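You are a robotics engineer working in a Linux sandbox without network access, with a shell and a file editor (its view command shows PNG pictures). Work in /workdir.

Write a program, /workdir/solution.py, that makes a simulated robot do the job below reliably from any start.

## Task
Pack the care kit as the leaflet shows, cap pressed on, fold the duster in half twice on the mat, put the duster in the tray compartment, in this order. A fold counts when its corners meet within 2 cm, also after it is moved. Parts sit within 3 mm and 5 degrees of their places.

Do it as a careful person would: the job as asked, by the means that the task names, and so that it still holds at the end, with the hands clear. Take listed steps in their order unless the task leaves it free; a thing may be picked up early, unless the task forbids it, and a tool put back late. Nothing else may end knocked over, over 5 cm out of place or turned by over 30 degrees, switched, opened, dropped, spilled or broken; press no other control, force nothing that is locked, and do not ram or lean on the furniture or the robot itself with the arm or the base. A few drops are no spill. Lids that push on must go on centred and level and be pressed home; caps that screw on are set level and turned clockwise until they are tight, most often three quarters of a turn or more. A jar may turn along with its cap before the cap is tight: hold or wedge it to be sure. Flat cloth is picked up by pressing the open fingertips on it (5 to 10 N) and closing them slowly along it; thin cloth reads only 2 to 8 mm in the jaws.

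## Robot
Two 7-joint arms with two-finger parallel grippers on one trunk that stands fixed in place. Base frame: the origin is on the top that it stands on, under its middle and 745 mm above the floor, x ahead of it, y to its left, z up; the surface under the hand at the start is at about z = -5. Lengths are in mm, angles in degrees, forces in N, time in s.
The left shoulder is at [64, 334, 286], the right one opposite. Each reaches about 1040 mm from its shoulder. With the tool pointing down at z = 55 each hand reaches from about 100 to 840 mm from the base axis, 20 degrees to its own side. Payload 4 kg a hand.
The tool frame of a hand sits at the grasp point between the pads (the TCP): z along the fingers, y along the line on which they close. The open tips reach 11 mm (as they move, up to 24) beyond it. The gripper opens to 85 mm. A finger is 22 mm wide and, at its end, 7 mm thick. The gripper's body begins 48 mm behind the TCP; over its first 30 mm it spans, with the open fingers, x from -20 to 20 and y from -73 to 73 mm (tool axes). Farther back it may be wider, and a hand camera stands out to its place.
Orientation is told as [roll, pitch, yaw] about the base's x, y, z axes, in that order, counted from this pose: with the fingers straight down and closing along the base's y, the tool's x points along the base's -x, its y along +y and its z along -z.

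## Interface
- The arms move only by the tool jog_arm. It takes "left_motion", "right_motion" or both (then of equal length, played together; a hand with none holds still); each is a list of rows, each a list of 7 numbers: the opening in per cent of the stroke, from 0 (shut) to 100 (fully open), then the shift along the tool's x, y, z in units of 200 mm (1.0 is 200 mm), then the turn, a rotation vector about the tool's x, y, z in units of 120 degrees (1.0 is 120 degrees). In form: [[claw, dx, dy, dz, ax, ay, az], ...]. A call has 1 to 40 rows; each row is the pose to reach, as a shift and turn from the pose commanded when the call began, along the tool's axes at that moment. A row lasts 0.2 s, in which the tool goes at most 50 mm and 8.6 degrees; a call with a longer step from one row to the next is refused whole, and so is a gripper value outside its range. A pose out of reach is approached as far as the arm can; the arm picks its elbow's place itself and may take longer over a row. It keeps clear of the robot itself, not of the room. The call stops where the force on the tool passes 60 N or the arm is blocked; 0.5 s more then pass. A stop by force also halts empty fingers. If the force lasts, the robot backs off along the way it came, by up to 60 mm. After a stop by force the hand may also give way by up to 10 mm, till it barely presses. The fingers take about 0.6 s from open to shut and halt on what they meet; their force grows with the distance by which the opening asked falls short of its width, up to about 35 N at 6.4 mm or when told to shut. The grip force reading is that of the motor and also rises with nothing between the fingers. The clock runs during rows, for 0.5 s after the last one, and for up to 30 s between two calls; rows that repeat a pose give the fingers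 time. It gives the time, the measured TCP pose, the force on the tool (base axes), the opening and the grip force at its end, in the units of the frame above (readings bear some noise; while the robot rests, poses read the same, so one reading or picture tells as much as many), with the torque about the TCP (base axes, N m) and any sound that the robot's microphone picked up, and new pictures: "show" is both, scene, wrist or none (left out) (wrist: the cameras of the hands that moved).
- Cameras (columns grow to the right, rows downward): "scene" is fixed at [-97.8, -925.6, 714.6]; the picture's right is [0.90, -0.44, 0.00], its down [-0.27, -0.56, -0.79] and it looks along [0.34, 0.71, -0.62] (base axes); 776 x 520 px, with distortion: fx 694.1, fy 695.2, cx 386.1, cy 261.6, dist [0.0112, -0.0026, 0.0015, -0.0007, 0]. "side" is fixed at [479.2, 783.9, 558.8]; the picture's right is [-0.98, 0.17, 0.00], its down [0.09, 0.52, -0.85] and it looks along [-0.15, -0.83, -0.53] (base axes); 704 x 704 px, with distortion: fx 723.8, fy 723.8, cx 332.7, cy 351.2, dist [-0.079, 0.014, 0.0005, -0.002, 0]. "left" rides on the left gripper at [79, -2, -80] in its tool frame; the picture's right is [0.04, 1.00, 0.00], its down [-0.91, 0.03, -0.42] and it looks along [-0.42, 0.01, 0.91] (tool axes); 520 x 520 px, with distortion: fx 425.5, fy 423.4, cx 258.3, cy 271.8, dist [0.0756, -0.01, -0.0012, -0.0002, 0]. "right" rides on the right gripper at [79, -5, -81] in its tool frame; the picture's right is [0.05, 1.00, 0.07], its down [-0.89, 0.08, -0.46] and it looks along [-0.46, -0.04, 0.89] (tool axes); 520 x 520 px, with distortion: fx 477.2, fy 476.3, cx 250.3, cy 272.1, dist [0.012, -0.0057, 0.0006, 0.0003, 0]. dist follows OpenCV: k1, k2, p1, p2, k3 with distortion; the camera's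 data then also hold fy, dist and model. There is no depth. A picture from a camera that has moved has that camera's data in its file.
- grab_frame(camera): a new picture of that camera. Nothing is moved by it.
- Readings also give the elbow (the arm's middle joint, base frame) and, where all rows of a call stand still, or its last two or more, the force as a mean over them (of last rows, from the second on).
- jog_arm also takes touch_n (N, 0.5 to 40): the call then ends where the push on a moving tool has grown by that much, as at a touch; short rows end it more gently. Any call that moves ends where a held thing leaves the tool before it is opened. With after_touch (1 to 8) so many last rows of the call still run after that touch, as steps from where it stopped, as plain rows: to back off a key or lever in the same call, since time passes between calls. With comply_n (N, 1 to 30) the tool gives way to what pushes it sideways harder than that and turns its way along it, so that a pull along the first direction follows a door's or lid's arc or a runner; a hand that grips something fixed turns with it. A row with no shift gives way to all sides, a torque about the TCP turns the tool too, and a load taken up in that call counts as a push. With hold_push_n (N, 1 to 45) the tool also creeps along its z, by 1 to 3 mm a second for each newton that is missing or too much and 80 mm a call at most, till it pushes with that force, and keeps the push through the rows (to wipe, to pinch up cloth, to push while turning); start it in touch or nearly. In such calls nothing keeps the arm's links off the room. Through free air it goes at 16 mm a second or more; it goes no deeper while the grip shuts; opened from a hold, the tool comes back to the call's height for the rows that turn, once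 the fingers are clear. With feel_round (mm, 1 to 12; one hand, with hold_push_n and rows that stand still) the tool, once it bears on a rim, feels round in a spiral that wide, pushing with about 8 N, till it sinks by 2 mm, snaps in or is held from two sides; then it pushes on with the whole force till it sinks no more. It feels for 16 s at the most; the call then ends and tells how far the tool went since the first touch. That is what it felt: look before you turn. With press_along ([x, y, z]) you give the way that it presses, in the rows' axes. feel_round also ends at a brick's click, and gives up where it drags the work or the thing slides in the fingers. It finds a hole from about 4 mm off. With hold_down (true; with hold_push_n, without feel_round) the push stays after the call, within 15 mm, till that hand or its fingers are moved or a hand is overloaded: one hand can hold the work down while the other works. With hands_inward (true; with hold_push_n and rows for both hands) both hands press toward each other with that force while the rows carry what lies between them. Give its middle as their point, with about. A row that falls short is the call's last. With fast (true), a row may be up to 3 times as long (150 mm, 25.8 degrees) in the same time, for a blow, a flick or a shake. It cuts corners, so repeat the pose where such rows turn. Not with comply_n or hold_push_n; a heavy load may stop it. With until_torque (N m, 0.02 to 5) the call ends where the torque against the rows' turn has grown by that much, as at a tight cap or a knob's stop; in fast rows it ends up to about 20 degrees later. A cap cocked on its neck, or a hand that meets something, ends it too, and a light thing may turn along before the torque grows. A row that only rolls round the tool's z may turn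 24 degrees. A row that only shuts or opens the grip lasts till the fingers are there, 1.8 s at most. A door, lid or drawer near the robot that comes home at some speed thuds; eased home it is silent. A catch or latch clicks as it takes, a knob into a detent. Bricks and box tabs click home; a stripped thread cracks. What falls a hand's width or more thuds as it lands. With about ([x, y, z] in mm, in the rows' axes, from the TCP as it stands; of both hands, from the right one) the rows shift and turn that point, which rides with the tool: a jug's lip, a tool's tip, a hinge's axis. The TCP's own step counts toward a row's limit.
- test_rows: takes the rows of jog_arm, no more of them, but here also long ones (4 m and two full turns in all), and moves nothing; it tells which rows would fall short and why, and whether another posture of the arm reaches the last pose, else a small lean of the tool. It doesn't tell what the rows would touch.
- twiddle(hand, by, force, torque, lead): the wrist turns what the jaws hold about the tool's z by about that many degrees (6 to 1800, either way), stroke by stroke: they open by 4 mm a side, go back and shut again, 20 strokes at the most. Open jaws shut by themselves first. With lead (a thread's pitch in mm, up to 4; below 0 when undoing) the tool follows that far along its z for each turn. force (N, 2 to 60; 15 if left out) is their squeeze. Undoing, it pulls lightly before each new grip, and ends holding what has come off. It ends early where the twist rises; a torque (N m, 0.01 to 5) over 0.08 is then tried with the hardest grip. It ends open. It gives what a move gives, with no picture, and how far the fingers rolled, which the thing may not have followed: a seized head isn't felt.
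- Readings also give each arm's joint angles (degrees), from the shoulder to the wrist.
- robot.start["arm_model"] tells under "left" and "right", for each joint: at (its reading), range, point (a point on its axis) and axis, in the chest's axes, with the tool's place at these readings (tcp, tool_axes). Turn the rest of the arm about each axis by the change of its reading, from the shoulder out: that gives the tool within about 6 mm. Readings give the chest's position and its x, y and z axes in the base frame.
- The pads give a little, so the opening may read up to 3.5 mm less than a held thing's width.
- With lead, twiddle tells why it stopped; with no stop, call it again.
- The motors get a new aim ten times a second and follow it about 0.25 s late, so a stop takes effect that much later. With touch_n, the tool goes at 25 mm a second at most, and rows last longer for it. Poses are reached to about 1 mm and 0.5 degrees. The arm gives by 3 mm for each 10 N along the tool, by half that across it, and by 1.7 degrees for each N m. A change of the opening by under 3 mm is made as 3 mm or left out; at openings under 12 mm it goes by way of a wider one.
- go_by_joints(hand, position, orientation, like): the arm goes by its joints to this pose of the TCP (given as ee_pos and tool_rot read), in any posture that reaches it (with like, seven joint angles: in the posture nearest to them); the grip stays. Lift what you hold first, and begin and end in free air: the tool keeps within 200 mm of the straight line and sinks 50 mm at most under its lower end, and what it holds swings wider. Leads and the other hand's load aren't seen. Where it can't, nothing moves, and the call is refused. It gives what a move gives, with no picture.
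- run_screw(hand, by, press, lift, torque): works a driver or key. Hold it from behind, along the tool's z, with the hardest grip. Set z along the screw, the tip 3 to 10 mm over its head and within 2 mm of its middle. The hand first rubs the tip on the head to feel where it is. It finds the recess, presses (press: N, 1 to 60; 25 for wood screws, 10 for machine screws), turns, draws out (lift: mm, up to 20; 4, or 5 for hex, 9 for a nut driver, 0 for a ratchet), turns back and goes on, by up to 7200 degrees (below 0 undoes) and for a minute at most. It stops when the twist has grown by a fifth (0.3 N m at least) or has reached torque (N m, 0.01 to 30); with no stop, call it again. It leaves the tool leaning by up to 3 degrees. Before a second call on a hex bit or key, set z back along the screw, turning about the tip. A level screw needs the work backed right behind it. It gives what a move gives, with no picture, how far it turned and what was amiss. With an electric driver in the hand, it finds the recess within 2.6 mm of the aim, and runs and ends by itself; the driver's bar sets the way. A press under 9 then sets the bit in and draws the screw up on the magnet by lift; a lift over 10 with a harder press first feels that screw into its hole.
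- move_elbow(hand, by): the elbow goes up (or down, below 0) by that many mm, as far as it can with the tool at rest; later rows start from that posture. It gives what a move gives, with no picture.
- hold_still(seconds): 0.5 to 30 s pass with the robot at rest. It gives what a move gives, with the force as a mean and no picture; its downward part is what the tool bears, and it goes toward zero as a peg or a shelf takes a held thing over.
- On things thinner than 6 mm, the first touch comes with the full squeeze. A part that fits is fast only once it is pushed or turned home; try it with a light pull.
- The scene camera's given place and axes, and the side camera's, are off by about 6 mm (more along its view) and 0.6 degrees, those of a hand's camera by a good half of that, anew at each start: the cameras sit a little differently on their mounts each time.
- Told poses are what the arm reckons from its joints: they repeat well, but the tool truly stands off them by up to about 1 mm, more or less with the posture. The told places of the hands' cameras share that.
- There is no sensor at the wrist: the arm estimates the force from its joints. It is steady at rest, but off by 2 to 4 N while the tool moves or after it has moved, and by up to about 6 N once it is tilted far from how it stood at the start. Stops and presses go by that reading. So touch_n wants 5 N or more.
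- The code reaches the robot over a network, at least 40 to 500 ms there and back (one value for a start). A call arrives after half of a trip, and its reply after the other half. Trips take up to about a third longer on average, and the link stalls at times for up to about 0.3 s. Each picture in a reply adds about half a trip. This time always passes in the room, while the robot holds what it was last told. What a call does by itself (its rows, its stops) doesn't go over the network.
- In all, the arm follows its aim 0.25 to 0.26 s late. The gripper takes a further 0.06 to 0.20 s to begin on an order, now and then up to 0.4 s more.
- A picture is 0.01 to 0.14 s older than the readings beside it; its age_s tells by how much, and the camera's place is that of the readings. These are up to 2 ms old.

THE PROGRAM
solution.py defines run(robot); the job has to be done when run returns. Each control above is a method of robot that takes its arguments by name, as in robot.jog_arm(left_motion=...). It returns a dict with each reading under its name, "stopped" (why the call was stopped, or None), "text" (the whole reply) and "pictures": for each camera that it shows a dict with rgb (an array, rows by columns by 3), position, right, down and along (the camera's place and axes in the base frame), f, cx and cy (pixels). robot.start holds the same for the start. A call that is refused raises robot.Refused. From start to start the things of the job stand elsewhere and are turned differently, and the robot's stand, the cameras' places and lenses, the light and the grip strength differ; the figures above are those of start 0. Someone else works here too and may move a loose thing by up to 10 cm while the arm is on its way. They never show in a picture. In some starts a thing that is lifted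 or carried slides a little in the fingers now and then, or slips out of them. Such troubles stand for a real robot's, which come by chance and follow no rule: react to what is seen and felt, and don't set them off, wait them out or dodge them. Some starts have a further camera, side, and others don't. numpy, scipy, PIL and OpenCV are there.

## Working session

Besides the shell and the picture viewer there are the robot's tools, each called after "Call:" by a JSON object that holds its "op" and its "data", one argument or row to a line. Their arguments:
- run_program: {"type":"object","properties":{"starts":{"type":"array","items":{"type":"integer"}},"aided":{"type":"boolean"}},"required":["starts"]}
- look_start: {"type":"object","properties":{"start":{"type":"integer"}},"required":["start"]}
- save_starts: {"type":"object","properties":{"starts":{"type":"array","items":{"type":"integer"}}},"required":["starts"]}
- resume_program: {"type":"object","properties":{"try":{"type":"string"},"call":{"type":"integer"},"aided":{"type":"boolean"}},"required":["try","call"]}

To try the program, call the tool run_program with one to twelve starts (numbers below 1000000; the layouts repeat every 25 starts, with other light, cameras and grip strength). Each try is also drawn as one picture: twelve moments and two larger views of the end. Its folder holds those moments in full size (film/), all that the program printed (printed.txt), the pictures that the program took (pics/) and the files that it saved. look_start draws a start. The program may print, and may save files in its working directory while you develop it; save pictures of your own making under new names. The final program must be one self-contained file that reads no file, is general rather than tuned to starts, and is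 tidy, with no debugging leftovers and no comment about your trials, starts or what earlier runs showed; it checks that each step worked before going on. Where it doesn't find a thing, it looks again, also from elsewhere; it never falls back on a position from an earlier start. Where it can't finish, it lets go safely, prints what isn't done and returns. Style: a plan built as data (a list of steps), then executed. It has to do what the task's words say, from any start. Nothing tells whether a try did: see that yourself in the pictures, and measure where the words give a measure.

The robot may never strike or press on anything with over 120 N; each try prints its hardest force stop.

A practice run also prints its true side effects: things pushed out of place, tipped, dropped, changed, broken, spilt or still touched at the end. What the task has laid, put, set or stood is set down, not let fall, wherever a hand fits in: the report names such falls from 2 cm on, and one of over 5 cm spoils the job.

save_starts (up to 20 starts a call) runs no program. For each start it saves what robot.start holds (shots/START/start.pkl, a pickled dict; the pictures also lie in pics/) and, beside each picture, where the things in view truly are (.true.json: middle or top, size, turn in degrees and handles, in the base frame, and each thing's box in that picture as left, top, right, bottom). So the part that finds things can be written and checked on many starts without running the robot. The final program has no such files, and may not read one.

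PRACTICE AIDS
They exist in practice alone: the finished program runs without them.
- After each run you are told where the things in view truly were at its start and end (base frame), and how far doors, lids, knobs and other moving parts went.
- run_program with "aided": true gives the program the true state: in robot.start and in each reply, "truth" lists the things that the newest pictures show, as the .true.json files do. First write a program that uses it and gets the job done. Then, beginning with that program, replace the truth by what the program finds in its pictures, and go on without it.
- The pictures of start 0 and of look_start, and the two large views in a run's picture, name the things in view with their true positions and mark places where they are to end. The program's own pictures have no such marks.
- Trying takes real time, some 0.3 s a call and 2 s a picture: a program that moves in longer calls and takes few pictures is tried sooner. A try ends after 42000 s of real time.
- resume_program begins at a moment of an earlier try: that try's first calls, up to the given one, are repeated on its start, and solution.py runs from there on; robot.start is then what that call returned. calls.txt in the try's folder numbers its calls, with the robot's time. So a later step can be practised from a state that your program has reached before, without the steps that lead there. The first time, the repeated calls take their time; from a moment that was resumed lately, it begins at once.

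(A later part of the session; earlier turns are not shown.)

```bash
cd /workdir && cat src/f_pack.py
```

```text
# ---------------------------------------------------------------------------------------------
# Packing
# ---------------------------------------------------------------------------------------------

PICK_MARGIN, DROP_MARGIN = 14, 8
PECKS = sorted(product(np.arange(-4, 5) * 1.2, np.arange(-2, 3) * 1.1), key=lambda aside: np.hypot(*np.multiply(aside, (1, 2))))


@dataclass(frozen=True)
class Transfer:
    """A way to move a part: its poses before and after, and the tool's pose in the part's frame."""
    cost: float
    source: Pose
    target: Pose
    grip: Pose


def width_in(part, grip):
    """How wide a part is between the fingers."""
    return 2 * np.r_[part.shape.half, part.middle[2]][np.argmax(abs(grip.axes[:, 1]))]


def fingertips(tool, gap):
    return tool.out([(x, y, tip_reach(gap)) for x in (-PAD_HALF_WIDTH, PAD_HALF_WIDTH) for y in (-gap / 2, gap / 2)])


def grip_at(bench, part, pose, pads, axes):
    """The tool's pose in a part's frame with the pads at this point, or as much higher as the ground demands."""
    width = width_in(part, Pose(pads, axes))
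    tool = pose @ Pose(pads - axes[:, 2] * (tip_reach(width) - 10), axes)
    short = bench.floor_at(pose.out(pads)) + 1.5 - fingertips(tool, width)[:, 2].min()
    return pose.inverse() @ (tool + max(short, 0) * Z)


def grip_on(bench, part, pose, yaw, pitch):
    """The grip that holds a part by its upper end."""
    beyond_middle = part.middle[2] - part.overlap + 10 * abs(cos(pitch)) + PAD_HALF_WIDTH * abs(sin(pitch))
    return grip_at(bench, part, pose, part.middle + np.sign(90 - abs(pitch)) * beyond_middle * Z, hand_axes(yaw, pitch))


def site_cost(arm, tool, gap, blocks, rise, most_slant=0.2):
    """How awkward it is to bring the tool straight down to a pose; infinite if it can't be done."""
    lean = np.degrees(np.arctan2(tool.axes[2, 0], -tool.axes[2, 2]))
    if abs(tool.axes[2, 1]) > most_slant or not -48 < lean < 62:
        return np.inf
    poses = [tool + height * Z for height in np.linspace(0, rise, 3)]
    slack = min(map(arm.slack, poses))
    if slack < 1:
        return np.inf
    lowest = fingertips(tool, gap)[:, 2].min()
    room = arm.clearance(poses, [block for block in blocks if block.top > lowest - 0.5], gap, np.empty((0, 3)))
    if room < 1:
        return np.inf
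    twist, bend, roll = abs(arm.joints_for(tool)[4:])
    return (2 * max(0, 8 - slack) + 0.3 * max(0, 14 - room) ** 2 + 0.3 * abs(lean)
            + 0.15 * twist + max(0, 15 - bend) + 0.05 * roll)


def turns_of(part, pose):
    """The poses in which a part looks the same, turned about its own axis."""
    if part.shape.rough:
        return [pose, pose @ upright(np.zeros(3), 180)]
    return [pose @ upright(np.zeros(3), bearing(pose.axes[2]) + yaw) for yaw in range(0, 360, 10)]


def plan_transfer(bench, part, source, target):
    """The handiest way to take a part from one pose to another in one grip, if there is one."""
    arm, best = bench.right, Transfer(np.inf, source, target, None)
    rise = part.overlap + 30
    at_source, at_target = bench.blocks(arm, part), bench.blocks(arm, part, BOTTLE if part is CAP else part)
    sources = [source, part.turned(source, 180 * Y)] if part in EITHER_END_UP else [source]
    for pitch in sorted(range(-180, 180, 5), key=abs):
        for end_up, yaw in product(sources, (0, 90) if part.shape.rough else (0,)):
            if target.axes[2, 2] > 0.9 and (0.6 * abs(pitch) >= best.cost or abs(pitch) > 60):
                continue
            width = width_in(part, upright(Z, yaw))
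            picks = [(pose, grip_on(bench, part, pose, yaw, pitch)) for pose in turns_of(part, end_up)
                     if abs((pose.axes @ hand_axes(yaw))[2, 1]) < 0.2]
            costs = [site_cost(arm, pose @ grip, width + PICK_MARGIN, at_source, rise) for pose, grip in picks]
            if min(costs, default=np.inf) < best.cost:
                pose, grip = picks[np.argmin(costs)]
                for goal in turns_of(part, target):
                    cost = min(costs) + site_cost(arm, goal @ grip + 4 * Z, width + DROP_MARGIN, at_target, rise)
                    if cost < best.cost:
                        best = Transfer(cost, pose, goal, grip)
    return best if best.grip else None


def table_rests(bench, part, source):
    """Poses for a part, standing or lying, at a few bare places on the table within the right arm's reach."""
    blocks, shoulder = bench.ground()[1:] + bench.parts(part) + bench.room(), bench.right.shoulder
    spots = bench.tray.out(list(product(range(-260, 170, 20), range(-300, 110, 20), [-TRAY_HEIGHT])))
    room = np.min([block.distance(spots + Z) for block in blocks], 0)
    merit = np.minimum(room, 80) - 0.15 * abs(norm(level(spots - shoulder)) - 400) - 0.1 * norm(spots - bench.tray.at)
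    chosen = []
    for index in np.argsort(-merit):
        if room[index] > 45 and all(norm(spots[index] - other) > 110 for other in chosen):
            chosen.append(spots[index])
    lying = spin(-bearing(source.axes[:, 2]) * Z) @ source.axes if abs(source.axes[2, 2]) < 0.05 else spin(90 * Y)
    turns = [(np.eye(3), 0), (np.eye(3), 90)] + [(lying, yaw) for yaw in range(0, 360, 45)]
    return [part.rest(spot, spin((bearing(shoulder - spot) + yaw) * Z) @ axes)
            for spot in chosen[:3] for axes, yaw in turns]


def plan_detour(bench, part, source):
    """The first of up to three transfers that take a part to its seat by way of rests on the table."""
    if not plan_transfer(bench, part, source, source):
        return None
    goals, rests = [bench.tray @ part.seat], table_rests(bench, part, source)
    for _ in range(2):
        onward = [(rest, first_transfer(bench, part, rest, goals[:3])) for rest in rests]
        goals = [rest for rest, _ in sorted((each for each in onward if each[1]), key=lambda each: each[1].cost)]
        if transfer := first_transfer(bench, part, source, goals):
            return transfer
    return None


def first_transfer(bench, part, source, targets):
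    return next(filter(None, (plan_transfer(bench, part, source, target) for target in targets)), None)


def plan_shift(bench, part, source):
    """A transfer in any grip that fits, which only takes a hemmed-in part to a bare place on the table."""
    arm, blocks, picks = bench.right, bench.blocks(bench.right, part), []
    pose = turns_of(part, source)[0]
    for closing, aside, pitch in product([*pose.axes.T, *-pose.axes.T], (0, -4, 4, -7, 7, -25, 25, -38, 38), (0, -20, 20)):
        axes = pose.axes.T @ hand_axes(bearing(closing) - 90, pitch)
        pads = part.middle + aside * np.cross(closing, Z) @ pose.axes
        width = width_in(part, Pose(pads, axes))
        if abs(closing[2]) < 0.3 and width + PICK_MARGIN < STROKE and part.block(pose).distance(pose.out(pads)) < 0.5:
            grip = grip_at(bench, part, pose, pads, axes)
            picks.append((site_cost(arm, pose @ grip, width + PICK_MARGIN, blocks, 60) + abs(aside), grip, width))
    for (cost, grip, width), rest in product(sorted(picks, key=lambda pick: pick[0]), table_rests(bench, part, pose)):
        if cost < np.inf and site_cost(arm, rest @ grip + 4 * Z, width + PICK_MARGIN, blocks, 60) < 30:
            return Transfer(cost, pose, rest, grip)
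    return None


def strokes_on(part, pose):
    """Ways to move a part with the shut fingertips: pushing it from behind, or rolling it from above.

    Each gives where the fingertips start, their stroke, and how far the part goes.
    """
    skin, along = pose.out(part.skin), level(pose.axes[:, 2]) * part.shape.height
    low, high = skin[:, 2].min(), skin[:, 2].max()
    top = level(pose.out(part.middle)) + high * Z
    for aside, way in product((0, -0.2, 0.2), ring(1.0, 0, 24)):
        behind = ((top - skin) @ way)[abs((skin - top - aside * along) @ np.cross(way, Z)) < 12].max() + 14
        for share, distance in product((0.7, 0.4, 0.15), (26, 14)):
            yield top + aside * along - behind * way - share * (high - low) * Z, (distance + 3) * way, distance
        for lead in (-4, 0, 3, 6):
            yield top + aside * along + lead * way, 2 * (PAD_HALF_WIDTH - lead) * way, PAD_HALF_WIDTH - lead


def tip_on(point, axes):
    """The tool's pose with these axes that has the lowest edge or face of the shut fingertips at a point."""
    corners = fingertips(Pose(0 * Z, axes), 2 * TIP_THICKNESS)
    return Pose(point - corners[corners[:, 2] < corners[:, 2].min() + 1].mean(0), axes)


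def plan_nudge(bench, part, pose):
    """The tool's pose and stroke that move a part farthest from what hems it in."""
    arm, skin, blocks = bench.right, pose.out(part.skin), bench.blocks(bench.right, part)
    walls = [block for block in blocks if block.top > skin[:, 2].min() + 4 and block.distance(skin).min() < 90]

    def crowding(shift):
        gaps = [wall.distance(skin + np.linspace(shift / 3, shift, 3)[:, None]).min(1) for wall in walls]
        return sum(np.exp(-gap[-1] / 15) + 5 * (gap.min() < -1) for gap in gaps)

    strokes = [each for each in strokes_on(part, pose) if all(wall.distance(each[0] + 6 * Z) > 8 for wall in walls)]
    for start, stroke, _ in sorted(strokes, key=lambda each: crowding(each[2] * unit(each[1])))[:200]:
        for lean, turn in product((0, -17, 17, -32, 32), (0, 180, 90, -90)):
            tool = tip_on(start, spin(lean * unit(stroke)) @ hand_axes(bearing(stroke) + turn))
            if all(site_cost(arm, tool + shift, 0, blocks, 60, 0.6) < np.inf for shift in np.linspace(-Z, stroke - Z, 5)):
                return tool, stroke
    raise Trouble(f"the {part.name} is out of the fingers' reach")


def nudge(bench, part):
    """Move a part that can't be gripped a little toward free room."""
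    arm = bench.right
    tool, stroke = plan_nudge(bench, part, bench.places[part])
    arm.set_gap(0)
    arm.travel(tool + 60 * Z, bench.blocks(arm))
    arm.settle(tool + 35 * Z)
    if not arm.move(tool + 6 * Z, tool + -2 * Z, rows=8, touch_n=5):
        arm.move(arm.aim + -1.2 * Z)
    arm.move(arm.aim + stroke, step=2.5, dwell=1, touch_n=12)
    arm.move(arm.aim + 60 * Z, step=15)


def approach(bench, part, transfer):
    """Bring the open hand over a part and see that it is still there. Gives its pose, if it is."""
    arm, width = bench.right, width_in(part, transfer.grip)
    above = transfer.source @ transfer.grip + (part.overlap + 30) * Z
    arm.set_gap(width + PICK_MARGIN)
    arm.travel(above, bench.blocks(arm))
    arm.move(above)
    pose, score = bench.judge(part, [transfer.source], [arm.look()], reaches=WIDE)[0]
    return pose if score > LIKELY - 0.1 else None


def shut_on(arm, part, width):
    arm.move((arm.aim, width), (arm.aim, width - 6), (arm.aim, 0), rows=2, dwell=2)
    if abs(arm.gap + 1.5 - width) > 4.5:
        raise Trouble(f"the fingers did not shut on the {part.name}")


def grip_seen(part, grip, view, blocks=()):
    """The grip on a held part as a picture shows it: the part may have slid down or swung between the pads."""
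    tool, across = view.tool, grip.axes[:, 1]
    held = tool @ grip.inverse()
    pivot = grip.out((tip_reach(width_in(part, grip)) - 12) * Z)
    best, most = held, 0.3
    for (swung, swing), slide in product(((False, 0), (True, 0), (True, -7), (True, 7)), range(-9, 18, 3)):
        shift, turn, doubt = (1, 6, 0.22) if swung else (0.2, 0.3, 0)
        give = np.r_[np.where(abs(across) > 0.5, 0.4, shift) + 4 * abs(held.axes[2]), 0.15 + turn * abs(across)]
        guess = held @ Pose(0 * Z, spin(swing * across)) + -slide * Z
        pose = fit(part.shape, guess, [view], give, blocks, pivot=pivot)
        share = support(part.shape, pose, [view], blocks) - 0.005 * norm(pose.at - held.at) - doubt
        if share > most:
            best, most = pose, share
    return best.inverse() @ tool


def pull_out(arm, part):
    """Lift a gripped part. One that sits tight is drawn out slowly, by a steady pull that the pads can bear."""
    start, steady = arm.aim, np.clip(0.55 * arm.reading("finger_force"), 10, 18)
    pulls = [steady, 0]
    while max(pulls[-4:]) > steady / 2 and len(pulls) < 70 and arm.pose.at[2] < start.at[2] + 36:
        arm.move(arm.aim + 0.3 * (steady - pulls[-1]) * Z, rows=2, dwell=2)
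        pulls.append(-arm.reading("force")[2])
    arm.move(start + 45 * Z, step=10, dwell=2)
    arm.check()
    if -arm.reading("force")[2] > 10:
        raise Trouble(f"the {part.name} does not come out")


def pick(bench, part, pose, grip):
    """Take a part from above and lift it. Gives the grip on it."""
    arm, tool, width = bench.right, pose @ grip, width_in(part, grip)
    arm.settle(Pose(level(tool.at) + arm.aim.at[2] * Z, tool.axes))
    if not arm.move(tool, step=5, touch_n=9) and arm.pose.at[2] > tool.at[2] + 3:
        raise Trouble(f"the fingers met something above the {part.name}")
    grip = grip @ upright(tool.into(arm.pose.at) * [1, 0, 1])
    shut_on(arm, part, width)
    pull_out(arm, part)
    arm.load = grip.into(part.skin[::3])
    return look_at_load(arm, part, grip, bench.ground())[0]


def look_at_load(arm, part, grip, blocks=()):
    """See how a part sits in the fingers; a change has to show from two heights. Gives the grip and the view."""
    looks = []
    while len(looks) < 2 and all(change > 2 for change, _, _ in looks):
        if looks:
            arm.move(arm.aim + 25 * Z, step=15, dwell=1)
        if arm.gap < width_in(part, grip) - 6:
            raise Trouble(f"the {part.name} slipped out of the fingers")
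        view = arm.look()
        seen = grip_seen(part, grip, view, blocks)
        looks.append((norm(seen.inverse().at - grip.inverse().at), seen, view))
    return min(looks, key=lambda look: look[0])[1:]


def hover(bench, part, target, grip):
    """Hold a part over its seat and see again how both lie. Gives the seat's pose and the grip."""
    arm = bench.right
    arm.settle(target @ grip + (part.depth + 22) * Z)
    grip, view = look_at_load(arm, part, grip)
    screens = bench.parts() + [part.block(view.tool @ grip.inverse())]
    tray = fit(TRAY, bench.tray, [view], (5, 5, 0.3, 0, 0, 0.7), screens, WIDE, level(part.seat.at))
    if support(TRAY, tray, [view], screens) < 0.4:
        bench.tray_moved = True
        raise Trouble("the tray is not where it was")
    target, bench.tray = tray @ bench.tray.inverse() @ target, tray
    return target, grip


def insert(bench, part, target, grip):
    """Lower a held part into its seat; where it lands on the rim, try again a little aside."""
    arm = bench.right
    arm.travel(target @ grip + (part.depth + 30) * Z, bench.blocks(arm))
    for count in (7, 25):
        target, grip = hover(bench, part, target, grip)
        home, clear = target @ grip, part.depth + 7
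        lowest = max(-3, bench.tray.at[2] + 1.5 - fingertips(home, arm.gap)[:, 2].min())
        for along, across in PECKS[:count]:
            aside = along * np.cross(home.axes[:, 1], Z) + across * home.axes[:, 1]
            arm.settle(home + aside + clear * Z)
            arm.move(home + aside + lowest * Z, step=1.5, touch_n=6)
            height = arm.pose.at[2] - home.at[2]
            if height < max(part.depth / 2 + 0.5, lowest + 3):
                return
            clear = max(height, part.depth - 1) + 2.5
    arm.move(arm.aim + 15 * Z)
    raise Trouble(f"the {part.name} did not go into its seat")


def release(bench, rise):
    """Open the right hand a little and take it straight up."""
    arm = bench.right
    arm.load = np.empty((0, 3))
    arm.set_gap(arm.gap + DROP_MARGIN, 3)
    arm.move(arm.aim + rise * Z, step=15)


def set_down(bench, part, target, grip):
    """Put a held part down on the table."""
    arm = bench.right
    arm.travel(target @ grip + 30 * Z, bench.blocks(arm))
    arm.move(target @ grip + -4 * Z, step=2.5, touch_n=6)
    release(bench, part.overlap + 30)
    bench.lose(part, target.at)


def press_home(bench, part, most):
    """Press on a part in its seat with the shut fingertips, harder and harder until it snaps or the most."""
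    arm, top = bench.right, bench.places[part].out(2 * part.middle)
    blocks = bench.blocks(arm, part)
    tools = [tip_on(top, hand_axes(yaw)) for yaw in range(0, 360, 15)]
    tool = min(tools, key=lambda tool: site_cost(arm, tool + -8 * Z, 0, blocks, 40))
    arm.set_gap(0)
    arm.travel(tool + 25 * Z, bench.blocks(arm))
    arm.settle(tool + 8 * Z)
    arm.move(tool + -(part.depth + 3) * Z, step=2, touch_n=7)
    push(arm, most)
    arm.move(tool + 30 * Z, step=10)


def push(arm, most):
    """Bear down in small steps until something snaps or the force is reached, then ease off."""
    for _ in range(14):
        arm.move(arm.aim + -2 * Z, step=1, dwell=1)
        if "snap" in arm.body.reply["text"] or arm.reading("force")[2] > most:
            break
    arm.move(arm.pose, step=3)


def proud_by(bench, part):
    """How far a part in its seat stands above its place."""
    arm, seat = bench.right, bench.tray @ part.seat
    arm.set_gap(STROKE)
    views = [view for turn in (-50, 50) for view in bench.look_at(arm, seat.out(2 * part.middle), 220, turn, -15, part)]
    bench.tray = fit(TRAY, bench.tray, views, (5, 5, 0.3, 0, 0, 1), bench.parts(part) + [part.block(seat)], WIDE)
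    seat = bench.tray @ part.seat
    guesses = [seat + rise * Z for rise in np.arange(0, part.depth, 4)]
    bench.places[part], score = bench.judge(part, guesses, views, (0.6, 0.6, 3, 1, 1, 1))[0]
    tipped = bench.tipped(part, [seat + part.depth / 2 * Z], 18, views) if part in MAY_JAM else []
    if score < LIKELY - 0.1 or any(other > score + 0.03 for pose, other in tipped if abs(pose.axes[2, 2]) < cos(7)):
        bench.lose(part, seat.at)
        raise Trouble(f"the {part.name} is not in its seat")
    return bench.places[part].at[2] - seat.at[2]


def in_seat(bench, part):
    off = (bench.tray @ part.seat).inverse() @ bench.places[part]
    if part in EITHER_END_UP and off.axes[2, 2] < 0:
        off = part.turned(off, 180 * Y)
    return norm(off.at[:2]) < 2.5 and off.at[2] < part.depth - 4 and off.axes[2, 2] > cos(5)


def advance(bench, part):
    """Take a part to its seat or, where that can't be done in one grip, bring it into a better pose for it."""
    arm, source = bench.right, bench.places[part]
    direct = plan_transfer(bench, part, source, bench.tray @ part.seat)
    transfer = direct or plan_detour(bench, part, source) or plan_shift(bench, part, source)
    if not transfer:
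        nudge(bench, part)
    pose = transfer and approach(bench, part, transfer)
    bench.lose(part, source.at)
    if not pose:
        return
    try:
        grip = pick(bench, part, pose, transfer.grip)
        if direct:
            insert(bench, part, transfer.target, grip)
            if part is CAP:
                push(arm, 20)
            release(bench, part.overlap + 30)
            bench.places[part] = bench.tray @ part.seat
        else:
            set_down(bench, part, transfer.target, grip)
    except Trouble:
        if len(arm.load) and arm.gap > 8:
            set_down(bench, part, pose, transfer.grip)
        else:
            bench.lose(part, arm.pose.at)
            release(bench, 40)
        raise


def pack(bench, _attempt, part):
    """Take a part to its seat in the tray and see that it is home."""
    if bench.tray_moved:
        bench.find_tray(bench.look_around(OVERVIEW, 600, 0))
    for _ in range(8):
        if part not in bench.places:
            bench.search(part)
        if in_seat(bench, part):
            break
        advance(bench, part)
    else:
        raise Trouble(f"the {part.name} could not be taken to its seat")
    for force in (30, 45, 52):
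        if proud_by(bench, part) < (1.5 if part is CAP else 2.2):
            break
        press_home(bench, part, force)
    else:
        if proud_by(bench, part) > 3:
            raise Trouble(f"the {part.name} does not go home")
    bench.packed.append(part)
```

```bash
cd /workdir && cat src/c_see.py src/d_things.py
```

```text
# ---------------------------------------------------------------------------------------------
# Seeing
# ---------------------------------------------------------------------------------------------

def sample(image, pixels):
    """The image's values at pixels of any array shape; zero outside it."""
    flat = pixels.reshape(-1, 2).astype(np.float32)
    padded = np.resize(flat, (-(-max(len(flat), 1) // 512), 512, 2))
    values = cv2.remap(image, padded, None, cv2.INTER_LINEAR)
    return values.reshape(-1, *image.shape[2:])[:len(flat)].reshape(pixels.shape[:-1] + image.shape[2:])


def blur(image, sigma):
    return cv2.GaussianBlur(image, (0, 0), sigma)


def sharpness(slope, brightness):
    """From 0 to 1, how surely a change of colour from pixel to pixel is an edge."""
    return slope ** 2 / (slope ** 2 + (1 + 0.015 * brightness) ** 2)


class View:
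    """A hand camera's picture. It shares the arm's correction of where that camera sits."""

    def __init__(self, arm, picture):
        self.arm, self.tool = arm, arm.pose
        self.rgb = picture["rgb"].astype(np.float32)
        self.soft = blur(self.rgb, 0.7)
        axes = np.transpose([picture["right"], picture["down"], picture["along"]])
        self.told = Pose(np.array(picture["position"]), Rotation.from_matrix(axes).as_matrix())
        self.focal = np.array([picture["f"], picture.get("fy", picture["f"])])
        self.middle = np.array([picture["cx"], picture["cy"]])
        self.lens = picture.get("dist", np.zeros(5))
        self.free = np.zeros(self.rgb.shape[:2], np.float32)
        self.free[3:-3, 3:-3] = 1
        for low, high in finger_boxes(arm.gap):
            corners = self.tool.out(box_skin(np.subtract(low, 1.2), np.add(high, 1.2), 100))
            cv2.fillConvexPoly(self.free, cv2.convexHull(self.project(corners).astype(np.int32)), 0)

    @property
    def camera(self):
        return self.told @ self.arm.camera_error

    @cached_property
    def grain(self):
        """The picture smoothed, with how speckled it is as a fourth colour."""
        grey = self.rgb.mean(-1)
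        speckle = cv2.medianBlur(abs(blur(grey, 0.6) - cv2.medianBlur(grey, 5)), 5)
        return blur(np.dstack([self.rgb, 25 * np.minimum(speckle, 0.03 * grey)]), 1.5)

    def project(self, points):
        local = self.camera.into(points)
        x, y = (local[..., axis] / np.maximum(local[..., 2], 1) for axis in (0, 1))
        k1, k2, p1, p2, k3 = self.lens
        r2 = np.minimum(x * x + y * y, 1.5)
        gain = 1 + r2 * (k1 + r2 * (k2 + r2 * k3)) + 2 * np.clip(p1 * y + p2 * x, -0.1, 0.1)
        return np.stack([x * gain + p2 * r2, y * gain + p1 * r2], -1) * self.focal + self.middle

    def sees(self, points, blocks=()):
        """Which points are in the picture and hidden neither by the fingers nor by the blocks."""
        seen = sample(self.free, self.project(points)) > 0.99
        if len(blocks) and seen.any():
            rays = points + np.arange(2, 150, 5)[:, None, None] * unit(self.camera.at - points)
            for block in blocks:
                if block.distance(rays[::3, ::6]).min() < 25:
                    seen &= block.distance(rays).min(0) > 0.5
        return seen

    def edges(self, points, tangents, reach, rough=False):
        """Seek the edge across each outline point: the direction sought, the offset and its weight.

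        The edge of a rough thing is sought in a wide band, and also where its speckles begin.
        """
        pixels = self.project(points)
        along = unit(self.project(points + 0.5 * tangents) - pixels)
        across = along[:, ::-1] * [1, -1]
        offsets = np.arange(-reach - 1, reach + 1.1, 0.5)
        band = np.linspace(-1, 1, 15 if rough else 3)
        half_band = 5 * self.focal[0] / norm(points - self.camera.at)[:, None] if rough else 1.5
        patch = sample(self.rgb if rough else self.soft,
                       pixels + offsets[:, None, None] * across + band[:, None, None, None] * half_band * along)
        colours = patch.mean(0)
        brightness = colours.mean(-1)[2:-2]
        if rough:
            colours = np.dstack([colours, 4 * np.minimum(patch.mean(-1).std(0), 0.12 * brightness.mean())])
        slope = norm(colours[4:] + colours[3:-1] - colours[1:-3] - colours[:-4]) / 3
        offsets = offsets[2:-2, None]
        crest = (slope[1:-1] >= slope[2:]) & (slope[1:-1] >= slope[:-2])
        slant = 0 if rough else norm(patch[-1] - patch[0])[2:-2] / 3
        sure = sharpness(np.maximum(slope - 2 * slant, 0), brightness)
        merit = crest * (sure * slope ** 0.3 * np.exp(-(offsets / reach) ** 2))[1:-1]
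        best, each = merit.argmax(0) + 1, np.arange(len(points))
        before, peak, after = (slope[best + step, each] for step in (-1, 0, 1))
        between = np.clip(0.25 * (after - before) / np.maximum(2 * peak - before - after, 1e-6), -0.3, 0.3)
        return across, offsets[best, 0] + between, sure[best, each] * crest[best - 1, each]

    def match(self, shape, pose, reach, blocks=()):
        """The points of a shape's outline that show, in its own frame, and the edges near them."""
        points, tangents = shape.outline(pose.into(self.camera.at))
        seen = self.sees(pose.out(points), blocks)
        if not seen.any():
            return points[:0], np.empty((0, 2)), np.empty(0), np.empty(0)
        return points[seen], *self.edges(pose.out(points[seen]), tangents[seen] @ pose.axes.T, reach, shape.rough)


def hits(shape, pose, views, blocks=()):
    """From 0 to 1, how well each point of a shape's outline at this pose lies on an edge in the views.

    Where the edges found all run one way and the outline does not, they count for less.
    """
    found = [[]]
    for _, across, offsets, weights in (view.match(shape, pose, 4, blocks) for view in views):
        on_edge = weights * np.exp(-(offsets / 1.8) ** 4)
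        found.append(on_edge * min(1, variety(across, on_edge) / variety(across, np.ones_like(on_edge))))
    return np.concatenate(found)


def variety(directions, weights):
    """Near 0 if the directions are all alike, 1 if they point evenly all round."""
    scatter = directions.T * weights @ directions + 0.1 * np.eye(2)
    return 2 * np.sqrt(np.linalg.det(scatter)) / np.trace(scatter)


def support(shape, pose, views, blocks=()):
    """The share of a shape's outline that lies on edges."""
    found = hits(shape, pose, views, blocks)
    return found.sum() / max(len(found), 30)


def tone_miss(tone, points, views):
    """How far what the views show at the points is from a tone; 1 is a clear miss.

    A tone is the share of red less that of blue, the log of the brightness against the picture's, and the speckle.
    """
    tones = []
    for view in views:
        if view.sees(points).mean() > 0.7:
            *colour, speckle = np.median(sample(view.grain, view.project(points)), 0) + 3
            tones.append(((colour[0] - colour[2]) / sum(colour), np.log(np.mean(colour) / np.median(view.soft[::8, ::8])),
                          speckle / np.mean(colour)))
    return norm((np.median(tones, 0) - tone) / (0.2, 1.0, 0.5)) if tones else 1.5


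def fit(shape, pose, views, give, blocks=(), reaches=(10, 6, 4, 3), pivot=None, camera_give=(0,) * 6):
    """Move a shape until its outline lies on the edges in the views.

    The gives tell how far it, and the camera on the hand, may shift along and turn about their axes.
    It turns about its middle, or else about the pivot.
    """
    pivot = upright(shape.height / 2 * Z if pivot is None else pivot)
    scale = np.r_[give, camera_give].astype(float)
    if not views:
        return pose
    loose, arm = scale > 0, views[0].arm
    camera_error, amounts = arm.camera_error, np.zeros(loose.sum())

    def placed(amounts):
        change = np.zeros(12)
        change[loose] = amounts * scale[loose]
        arm.camera_error = camera_error @ Pose(change[6:9], spin(change[9:]))
        return pose @ pivot @ Pose(change[:3], spin(change[3:6])) @ pivot.inverse()

    def misses(amounts, targets):
        now = placed(amounts)
        return np.concatenate([[]] + [(view.project(now.out(points)) * across).sum(1) - marks
                                      for view, points, across, marks in targets])

    for reach in reaches:
        now, targets, sureness = placed(amounts), [], []
        for view in views:
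            points, across, offsets, weights = view.match(shape, now, reach, blocks)
            targets.append((view, points, across, (view.project(now.out(points)) * across).sum(1) + offsets))
            sureness = np.r_[sureness, weights]
        first = misses(amounts, targets)
        slopes = np.array([(misses(amounts + step, targets) - first) / 0.01 for step in 0.01 * np.eye(len(amounts))])
        change = 0 * amounts
        for tolerance in reach * np.array([1, 0.5, 0.3, 0.2, 0.2, 0.2]):
            weighted = slopes * sureness ** 2 / (1 + ((first + change @ slopes) / tolerance) ** 2)
            change = -np.linalg.solve(weighted @ slopes.T + np.eye(len(amounts)), weighted @ first + amounts)
        amounts = amounts + change
    return placed(amounts)


def best_fit(shape, guesses, views, give, blocks=(), reaches=(6, 4, 3)):
    """Fit each guess; gives the poses with their support, best first."""
    poses = [fit(shape, guess, views, give, blocks, reaches) for guess in guesses]
    return sorted(((pose, support(shape, pose, views, blocks)) for pose in poses), key=lambda each: -each[1])


def edge_map(views, grid, rough):
    """The edges that the views show on a level grid: sureness and twice their direction, as complex numbers."""
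    total, count = 0, 0.3
    for view in views:
        pixels = view.project(grid)
        seen = cv2.erode(sample(view.free, pixels), np.ones((3, 3)))
        image = sample(view.grain if rough else view.soft, pixels)
        slopes = cv2.Sobel(image, -1, 0, 1, scale=0.125) - 1j * cv2.Sobel(image, -1, 1, 0, scale=0.125)
        edges = (slopes ** 2).sum(-1) + 1e-6
        total = total + seen * edges / abs(edges) * sharpness(abs(edges) ** 0.5 / 2, image[..., :3].mean(-1))
        count = count + seen
    return total / count


def seek(shape, rests, views, middle, span, pixel=1.5):
    """Likely poses of a shape around a place, best first. Each rest is a height and turn it may have."""
    ticks = np.arange(-span, span, pixel)
    grid = level(middle) + ticks[:, None, None] * Y + ticks[None, :, None] * X
    maps, best, which = {}, np.zeros(grid.shape[:2], np.float32), np.zeros(grid.shape[:2], int)
    for index, rest in enumerate(rests):
        points, tangents = shape.outline(rest.into(300 * Z))
        points, tangents = rest.out(points), tangents @ rest.axes.T
        turns = (tangents[:, 0] + 1j * tangents[:, 1]) ** 2
        weights = 1 / (1 + np.real(turns * np.conj(turns.mean())))    # the rarer directions count for more
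        lowest = np.quantile(points[:, 2], 0.4, method="lower")
        heights = np.round(lowest + np.maximum(points[:, 2] - lowest, 0) // 11.5 * 11.5)
        cells = np.round(points[:, 1::-1] / pixel).astype(int)
        size, score = abs(cells).max() + 3, 0
        for height in np.unique(heights):
            if height not in maps:
                maps[height] = edge_map(views, grid + height * Z, shape.rough)
            kernel = np.zeros((2 * size + 1, 2 * size + 1), complex)
            np.add.at(kernel, tuple(cells.T + size), (heights == height) * turns * weights / weights.sum())
            score += sum(cv2.filter2D(part(maps[height]), -1, blur(part(kernel), 0.7)) for part in (np.real, np.imag))
        which[score > best] = index
        best = np.maximum(best, score)
    peaks = np.argwhere((best == cv2.dilate(best, np.ones((9, 9)))) & (best > 0.1))
    return [rests[which[cell]] + grid[cell] for cell in sorted(map(tuple, peaks), key=lambda cell: -best[cell])]


def line_outline(start, end, spacing, margin=0.0):
    """Points along a line, short of its ends by the margin, and their tangents."""
    start, end = np.asarray(start, float), np.asarray(end, float)
    length = norm(end - start) - 2 * margin
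    count = max(round(length / spacing), 1)
    tangents = np.tile(unit(end - start), (count, 1))
    return start + tangents * (margin + length * (np.arange(count)[:, None] + 0.5) / count), tangents


def joined(outlines):
    return tuple(np.vstack(column) for column in zip(*outlines))


def rectangle_outline(x, y, half_x, half_y, spacing):
    corners = np.array([[1, 1, 0], [-1, 1, 0], [-1, -1, 0], [1, -1, 0]]) * [half_x, half_y, 0] + [x, y, 0]
    return joined(line_outline(corners[index - 1], corners[index], spacing) for index in range(4))


def circle_outline(x, y, z, radius, count):
    spokes = ring(1.0, 0.0, count)
    return radius * spokes + [x, y, z], np.cross(Z, spokes)


class Flat:
    """A shape that is known by lines in one plane."""
    rough, height = False, 0

    def __init__(self, *outlines):
        self.points, self.tangents = joined(outlines)

    def outline(self, _eye):
        return self.points, self.tangents


class Round:
    """A turned shape, known by its radius at each height and by the rings that show on it."""
    rough = False

    def __init__(self, profile, rings):
        self.profile = profile
        self.radii, self.heights = np.transpose(profile)
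        self.half, self.height = (self.radii.max(),) * 2, self.heights.max()
        self.skin = np.vstack([ring(np.interp(z, self.heights, self.radii), z, 18)
                               for z in np.unique(np.r_[self.heights, np.arange(0, self.height, 10)])])
        self.rings = joined(circle_outline(0, 0, z, radius, round(10 + 1.5 * radius)) for radius, z in rings)

    def outline(self, eye):
        outlines = [self.rings]
        for (r0, z0), (r1, z1) in zip(self.profile, self.profile[1:]):
            grazing = (r0 + (r1 - r0) * (eye[2] - z0) / (z1 - z0)) / max(norm(eye[:2]), 1e-6)
            if z1 - z0 > 4 and abs(grazing) < 1:
                for side in (-1, 1):
                    spoke = spin((bearing(eye) + side * np.degrees(np.arccos(grazing))) * Z) @ X
                    outlines.append(line_outline(r0 * spoke + z0 * Z, r1 * spoke + z1 * Z, 2.5))
        points, tangents = joined(outlines)
        rays = points + np.geomspace(1, 90, 14)[:, None, None] * unit(eye - points)
        inside = norm(rays[..., :2]) < np.interp(rays[..., 2], self.heights, self.radii, 0, 0) - 0.1
        shown = ~inside.any(0)
        return points[shown], tangents[shown]


class Speckled:
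    """A box with a speckled skin."""
    rough = True

    def __init__(self, half, height):
        self.half, self.height = half, height
        self.skin = box_skin((-half[0], -half[1], 0), (*half, height), 10)

    def outline(self, eye):
        half, middle = np.r_[self.half, self.height / 2], self.height / 2 * Z
        outlines = []
        for signs in map(np.array, product((-1, 0, 1), repeat=3)):
            if np.count_nonzero(signs) == 2 and (signs * (eye - middle) > half).any():
                centre, along = middle + signs * half, (signs == 0) * half
                outlines.append(line_outline(centre - along, centre + along, 3, margin=3))
        return joined(outlines)


# ---------------------------------------------------------------------------------------------
# The things of the job
# ---------------------------------------------------------------------------------------------

@dataclass(frozen=True, eq=False)
class Part:
    """A part of the kit, with its seat in the tray. Its frame is in the middle of its foot."""
    name: str
    shape: object
    seat: Pose
    depth: float      # how far it goes into its seat
    overlap: float    # how far down from its top the fingers reach
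    tone: tuple
    faint: float = 0  # the share of its outline that hardly shows
    bare: float = 1   # the share of its height below its label

    @property
    def middle(self):
        return self.shape.height / 2 * Z

    @property
    def skin(self):
        return self.shape.skin

    def block(self, pose):
        x, y = self.shape.half
        return Block(pose, (-x, -y, 0), (x, y, self.shape.height), 0 if self.shape.rough else x)

    def turned(self, pose, rotation_vector):
        """The pose turned about the part's middle, in the part's own axes."""
        return pose @ Pose(self.middle, spin(rotation_vector)) @ upright(-self.middle)

    def propped(self, pose, angle):
        """The pose, either way round, tipped by an angle about one end or the other, but not into the ground."""
        poses = [start @ Pose(end, spin(turn)) @ upright(-end) for start in (pose, self.turned(pose, 180 * Y))
                 for end in (0 * Z, 2 * self.middle) for turn in ring(angle, 0, 6)]
        return [each for each in poses if each.out(self.middle)[2] > pose.out(self.middle)[2] - 3]

    def rest(self, spot, axes):
        """Its pose with these axes, resting on a level surface with its middle above the spot."""
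        pose = Pose(-level(axes @ self.middle), axes)
        return pose + spot + -pose.out(self.skin)[:, 2].min() * Z

    def rests(self, floor, fallen, coarse=False):
        """The poses in which it may stand, or also lie, on a level surface at the origin."""
        if self.shape.rough:
            turns = product([0 * X, 90 * X, 90 * Y] if fallen else [0 * X], range(0, 180, 20 if coarse else 12))
        else:
            turns = [(0 * X, 0)] + [(90 * Y, yaw) for yaw in range(0, 360, 20 if coarse else 6) if fallen]
            turns += [(180 * X, 0)] if fallen and self.shape.height < 2 * self.shape.half[0] else []
        return [self.rest(floor * Z, spin(yaw * Z) @ spin(tip)) for tip, yaw in turns]

    def tone_miss(self, pose, views):
        core = np.vstack([self.middle + share * (self.skin - self.middle) for share in (0.3, 0.7)])
        return min(tone_miss(self.tone, pose.out(core * [1, 1, share]), views) for share in {1, self.bare})


STICK = Round([(6, 0), (7, 1), (7, 58), (6, 60)], [(7, 1), (6.1, 60)])
TIN = Part("wax tin", Round([(24, 0), (25, 1.2), (25, 27), (24, 28)], [(25, 1.2), (24.3, 27.8), (20.2, 28)]),
           upright([-66, 60, -14]), 14, 16, (0.0, 0.2, 0.15))
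CORK = Part("cork block", Speckled((22.5, 15), 34), upright([-56, -3, -18], 90), 18, 18, (0.12, 0.15, 0.75))
BOTTLE = Part("oil bottle", Round([(15, 0), (15.4, 1.2), (15.4, 59), (16, 60), (9, 72), (7.8, 72.1), (7.8, 83), (7, 84)],
                                  [(15.6, 1.4), (16, 60), (9, 72), (7.4, 83.7)]),
              upright([-60, -66, -24]), 24, 52, (0.37, -0.55, 0.3), 0.08, 0.35)
CAP = Part("bottle cap", Round([(11.5, 0), (11.5, 16), (10.5, 17)], [(8.3, 0), (11.5, 0), (10.9, 16.7)]),
           BOTTLE.seat + 72 * Z, 12, 13, (0.0, 0.5, 0.1))
WHITE = Part("white wax stick", STICK, upright([-130, -69, -24]), 24, 28, (0.03, 0.3, 0.15))
WALNUT = Part("walnut wax stick", STICK, upright([-130, -23, -24]), 24, 28, (0.18, -0.9, 0.3))
BEECH = Part("beech wax stick", STICK, upright([-130, 23, -24]), 24, 28, (0.25, -0.05, 0.2))
BRUSH = Part("wax brush", Round([(7, 0), (7.8, 1), (7.8, 54), (8.2, 70), (9.5, 84), (7, 90)],
                                [(7.8, 1), (8.1, 54.5), (8.4, 70.2), (7.1, 90)]),
             upright([-130, 69, -24]), 24, 55, (0.25, -0.3, 0.2), 0.08)
LOOSE, RACKED = (TIN, CORK, BOTTLE, CAP), (WHITE, WALNUT, BEECH, BRUSH)
EITHER_END_UP, MAY_JAM = (CORK, WHITE, WALNUT, BEECH), (TIN, CORK)

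TRAY_HALF, TRAY_HEIGHT = (168, 100), 30
COMPARTMENT_MIDDLE, COMPARTMENT_HALF, COMPARTMENT_DEPTH = (70, 0), (90, 92), 24
TRAY = Flat(rectangle_outline(0, 0, *TRAY_HALF, 12), rectangle_outline(*COMPARTMENT_MIDDLE, *COMPARTMENT_HALF, 12),
            rectangle_outline(*CORK.seat.at[:2], 15.5, 23, 6),
            *(circle_outline(*part.seat.at[:2], 0, radius, round(8 + radius / 1.5)) for part, radius in
              ((TIN, 25.4), (BOTTLE, 16.5), (WHITE, 7.5), (WALNUT, 7.5), (BEECH, 7.5), (BRUSH, 8.5))))
RACK_HALF, RACK_HEIGHT, RACK_HOLES, RACK_DEPTH = (100, 19), 18, (-75, -25, 25, 75), 14
RACK_TONE = (0.0, -0.3, 0.25)
RACK = Flat(rectangle_outline(0, 0, *RACK_HALF, 5))
MAT_HALF, MAT_HEIGHT = (175, 190), 3
MAT = Flat(rectangle_outline(0, 0, *MAT_HALF, 12))
LEAFLET_HALF, LEAFLET_RISE, LEAFLET_DEPTH = 210, np.array([138, 0, 262]), 200
LEAFLET = Flat(line_outline(-LEAFLET_HALF * Y, LEAFLET_HALF * Y, 7),
               *(line_outline(side * Y, side * Y + LEAFLET_RISE / 25, 2) for side in (-LEAFLET_HALF, LEAFLET_HALF)))
DUSTER_HALF, DUSTER_SHORT_HALF, FOLDED = 139, 135, 138


def stripe(start, end, spacing=12):
    """Both edges of one of the duster's red lines."""
    aside = 2.15 * np.cross(Z, unit(np.subtract(end, start)))
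    return joined(line_outline(start + side * aside, end + side * aside, spacing, margin=5) for side in (-1, 1))


class Face(Flat):
    """The upper face of the duster: its hems and lines, spots between the lines, and a fringe of spots beside it."""

    def __init__(self, name, xs, ys, outlines, fringe):
        super().__init__(*outlines)
        self.name = name
        self.spots = np.vstack([ring(20, 0, 4) + middle for middle in product(xs, ys, [0])])
        self.fringe = np.vstack([line_outline((*a, 0), (*b, 0), 15)[0] for a, b in zip(fringe, fringe[1:])])


def yellowness(points, views):
    """The log of green over blue at each point that shows."""
    colours = np.vstack([sample(view.soft, view.project(points))[view.sees(points)] for view in views]) + 15
    return np.log(colours[:, 1] / colours[:, 2])


def cover(points, views, tone=None):
    """The share of the points that are as yellow as the tone or, without one, as the best of them."""
    yellow = yellowness(points, views)
    return np.mean(yellow > (tone or np.quantile(yellow, 0.75)) - 0.3) if len(yellow) else 0


DUSTER = Face("open duster", (-105, -35, 35, 105), (-105, -35, 35, 105),
              [rectangle_outline(0, 0, DUSTER_HALF, DUSTER_SHORT_HALF, 9),
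               *(stripe((x, -DUSTER_SHORT_HALF, 0), (x, DUSTER_SHORT_HALF, 0)) for x in (-70, 0, 70))],
              [(-161, -161), (-161, 161), (161, 161)])
# Once the duster is folded, its frame is at its near left corner.
STRIP = Face("duster folded once", (35, 100), (-35, -105, -160),
             [line_outline(0 * X, 110 * X, 6), line_outline(0 * Y, -190 * Y, 8), stripe((70, 0, 0), (70, -190, 0)),
              *(stripe((0, y, 0), (110, y, 0)) for y in (-70, -140))],
             [(-22, -170), (-22, 22), (158, 22), (158, -170)])
CROSS_LINE = Flat(stripe(-55 * X, 55 * X, 3))
SQUARE = Face("duster folded twice", (35, 100), (-35, -100),
              [line_outline(0 * X, 100 * X, 6), line_outline(0 * Y, -100 * Y, 6),
               stripe((70, 0, 0), (70, -110, 0)), stripe((0, -70, 0), (110, -70, 0))],
              [(-22, -156), (-22, 22), (156, 22), (156, -156), (-22, -156)])
```

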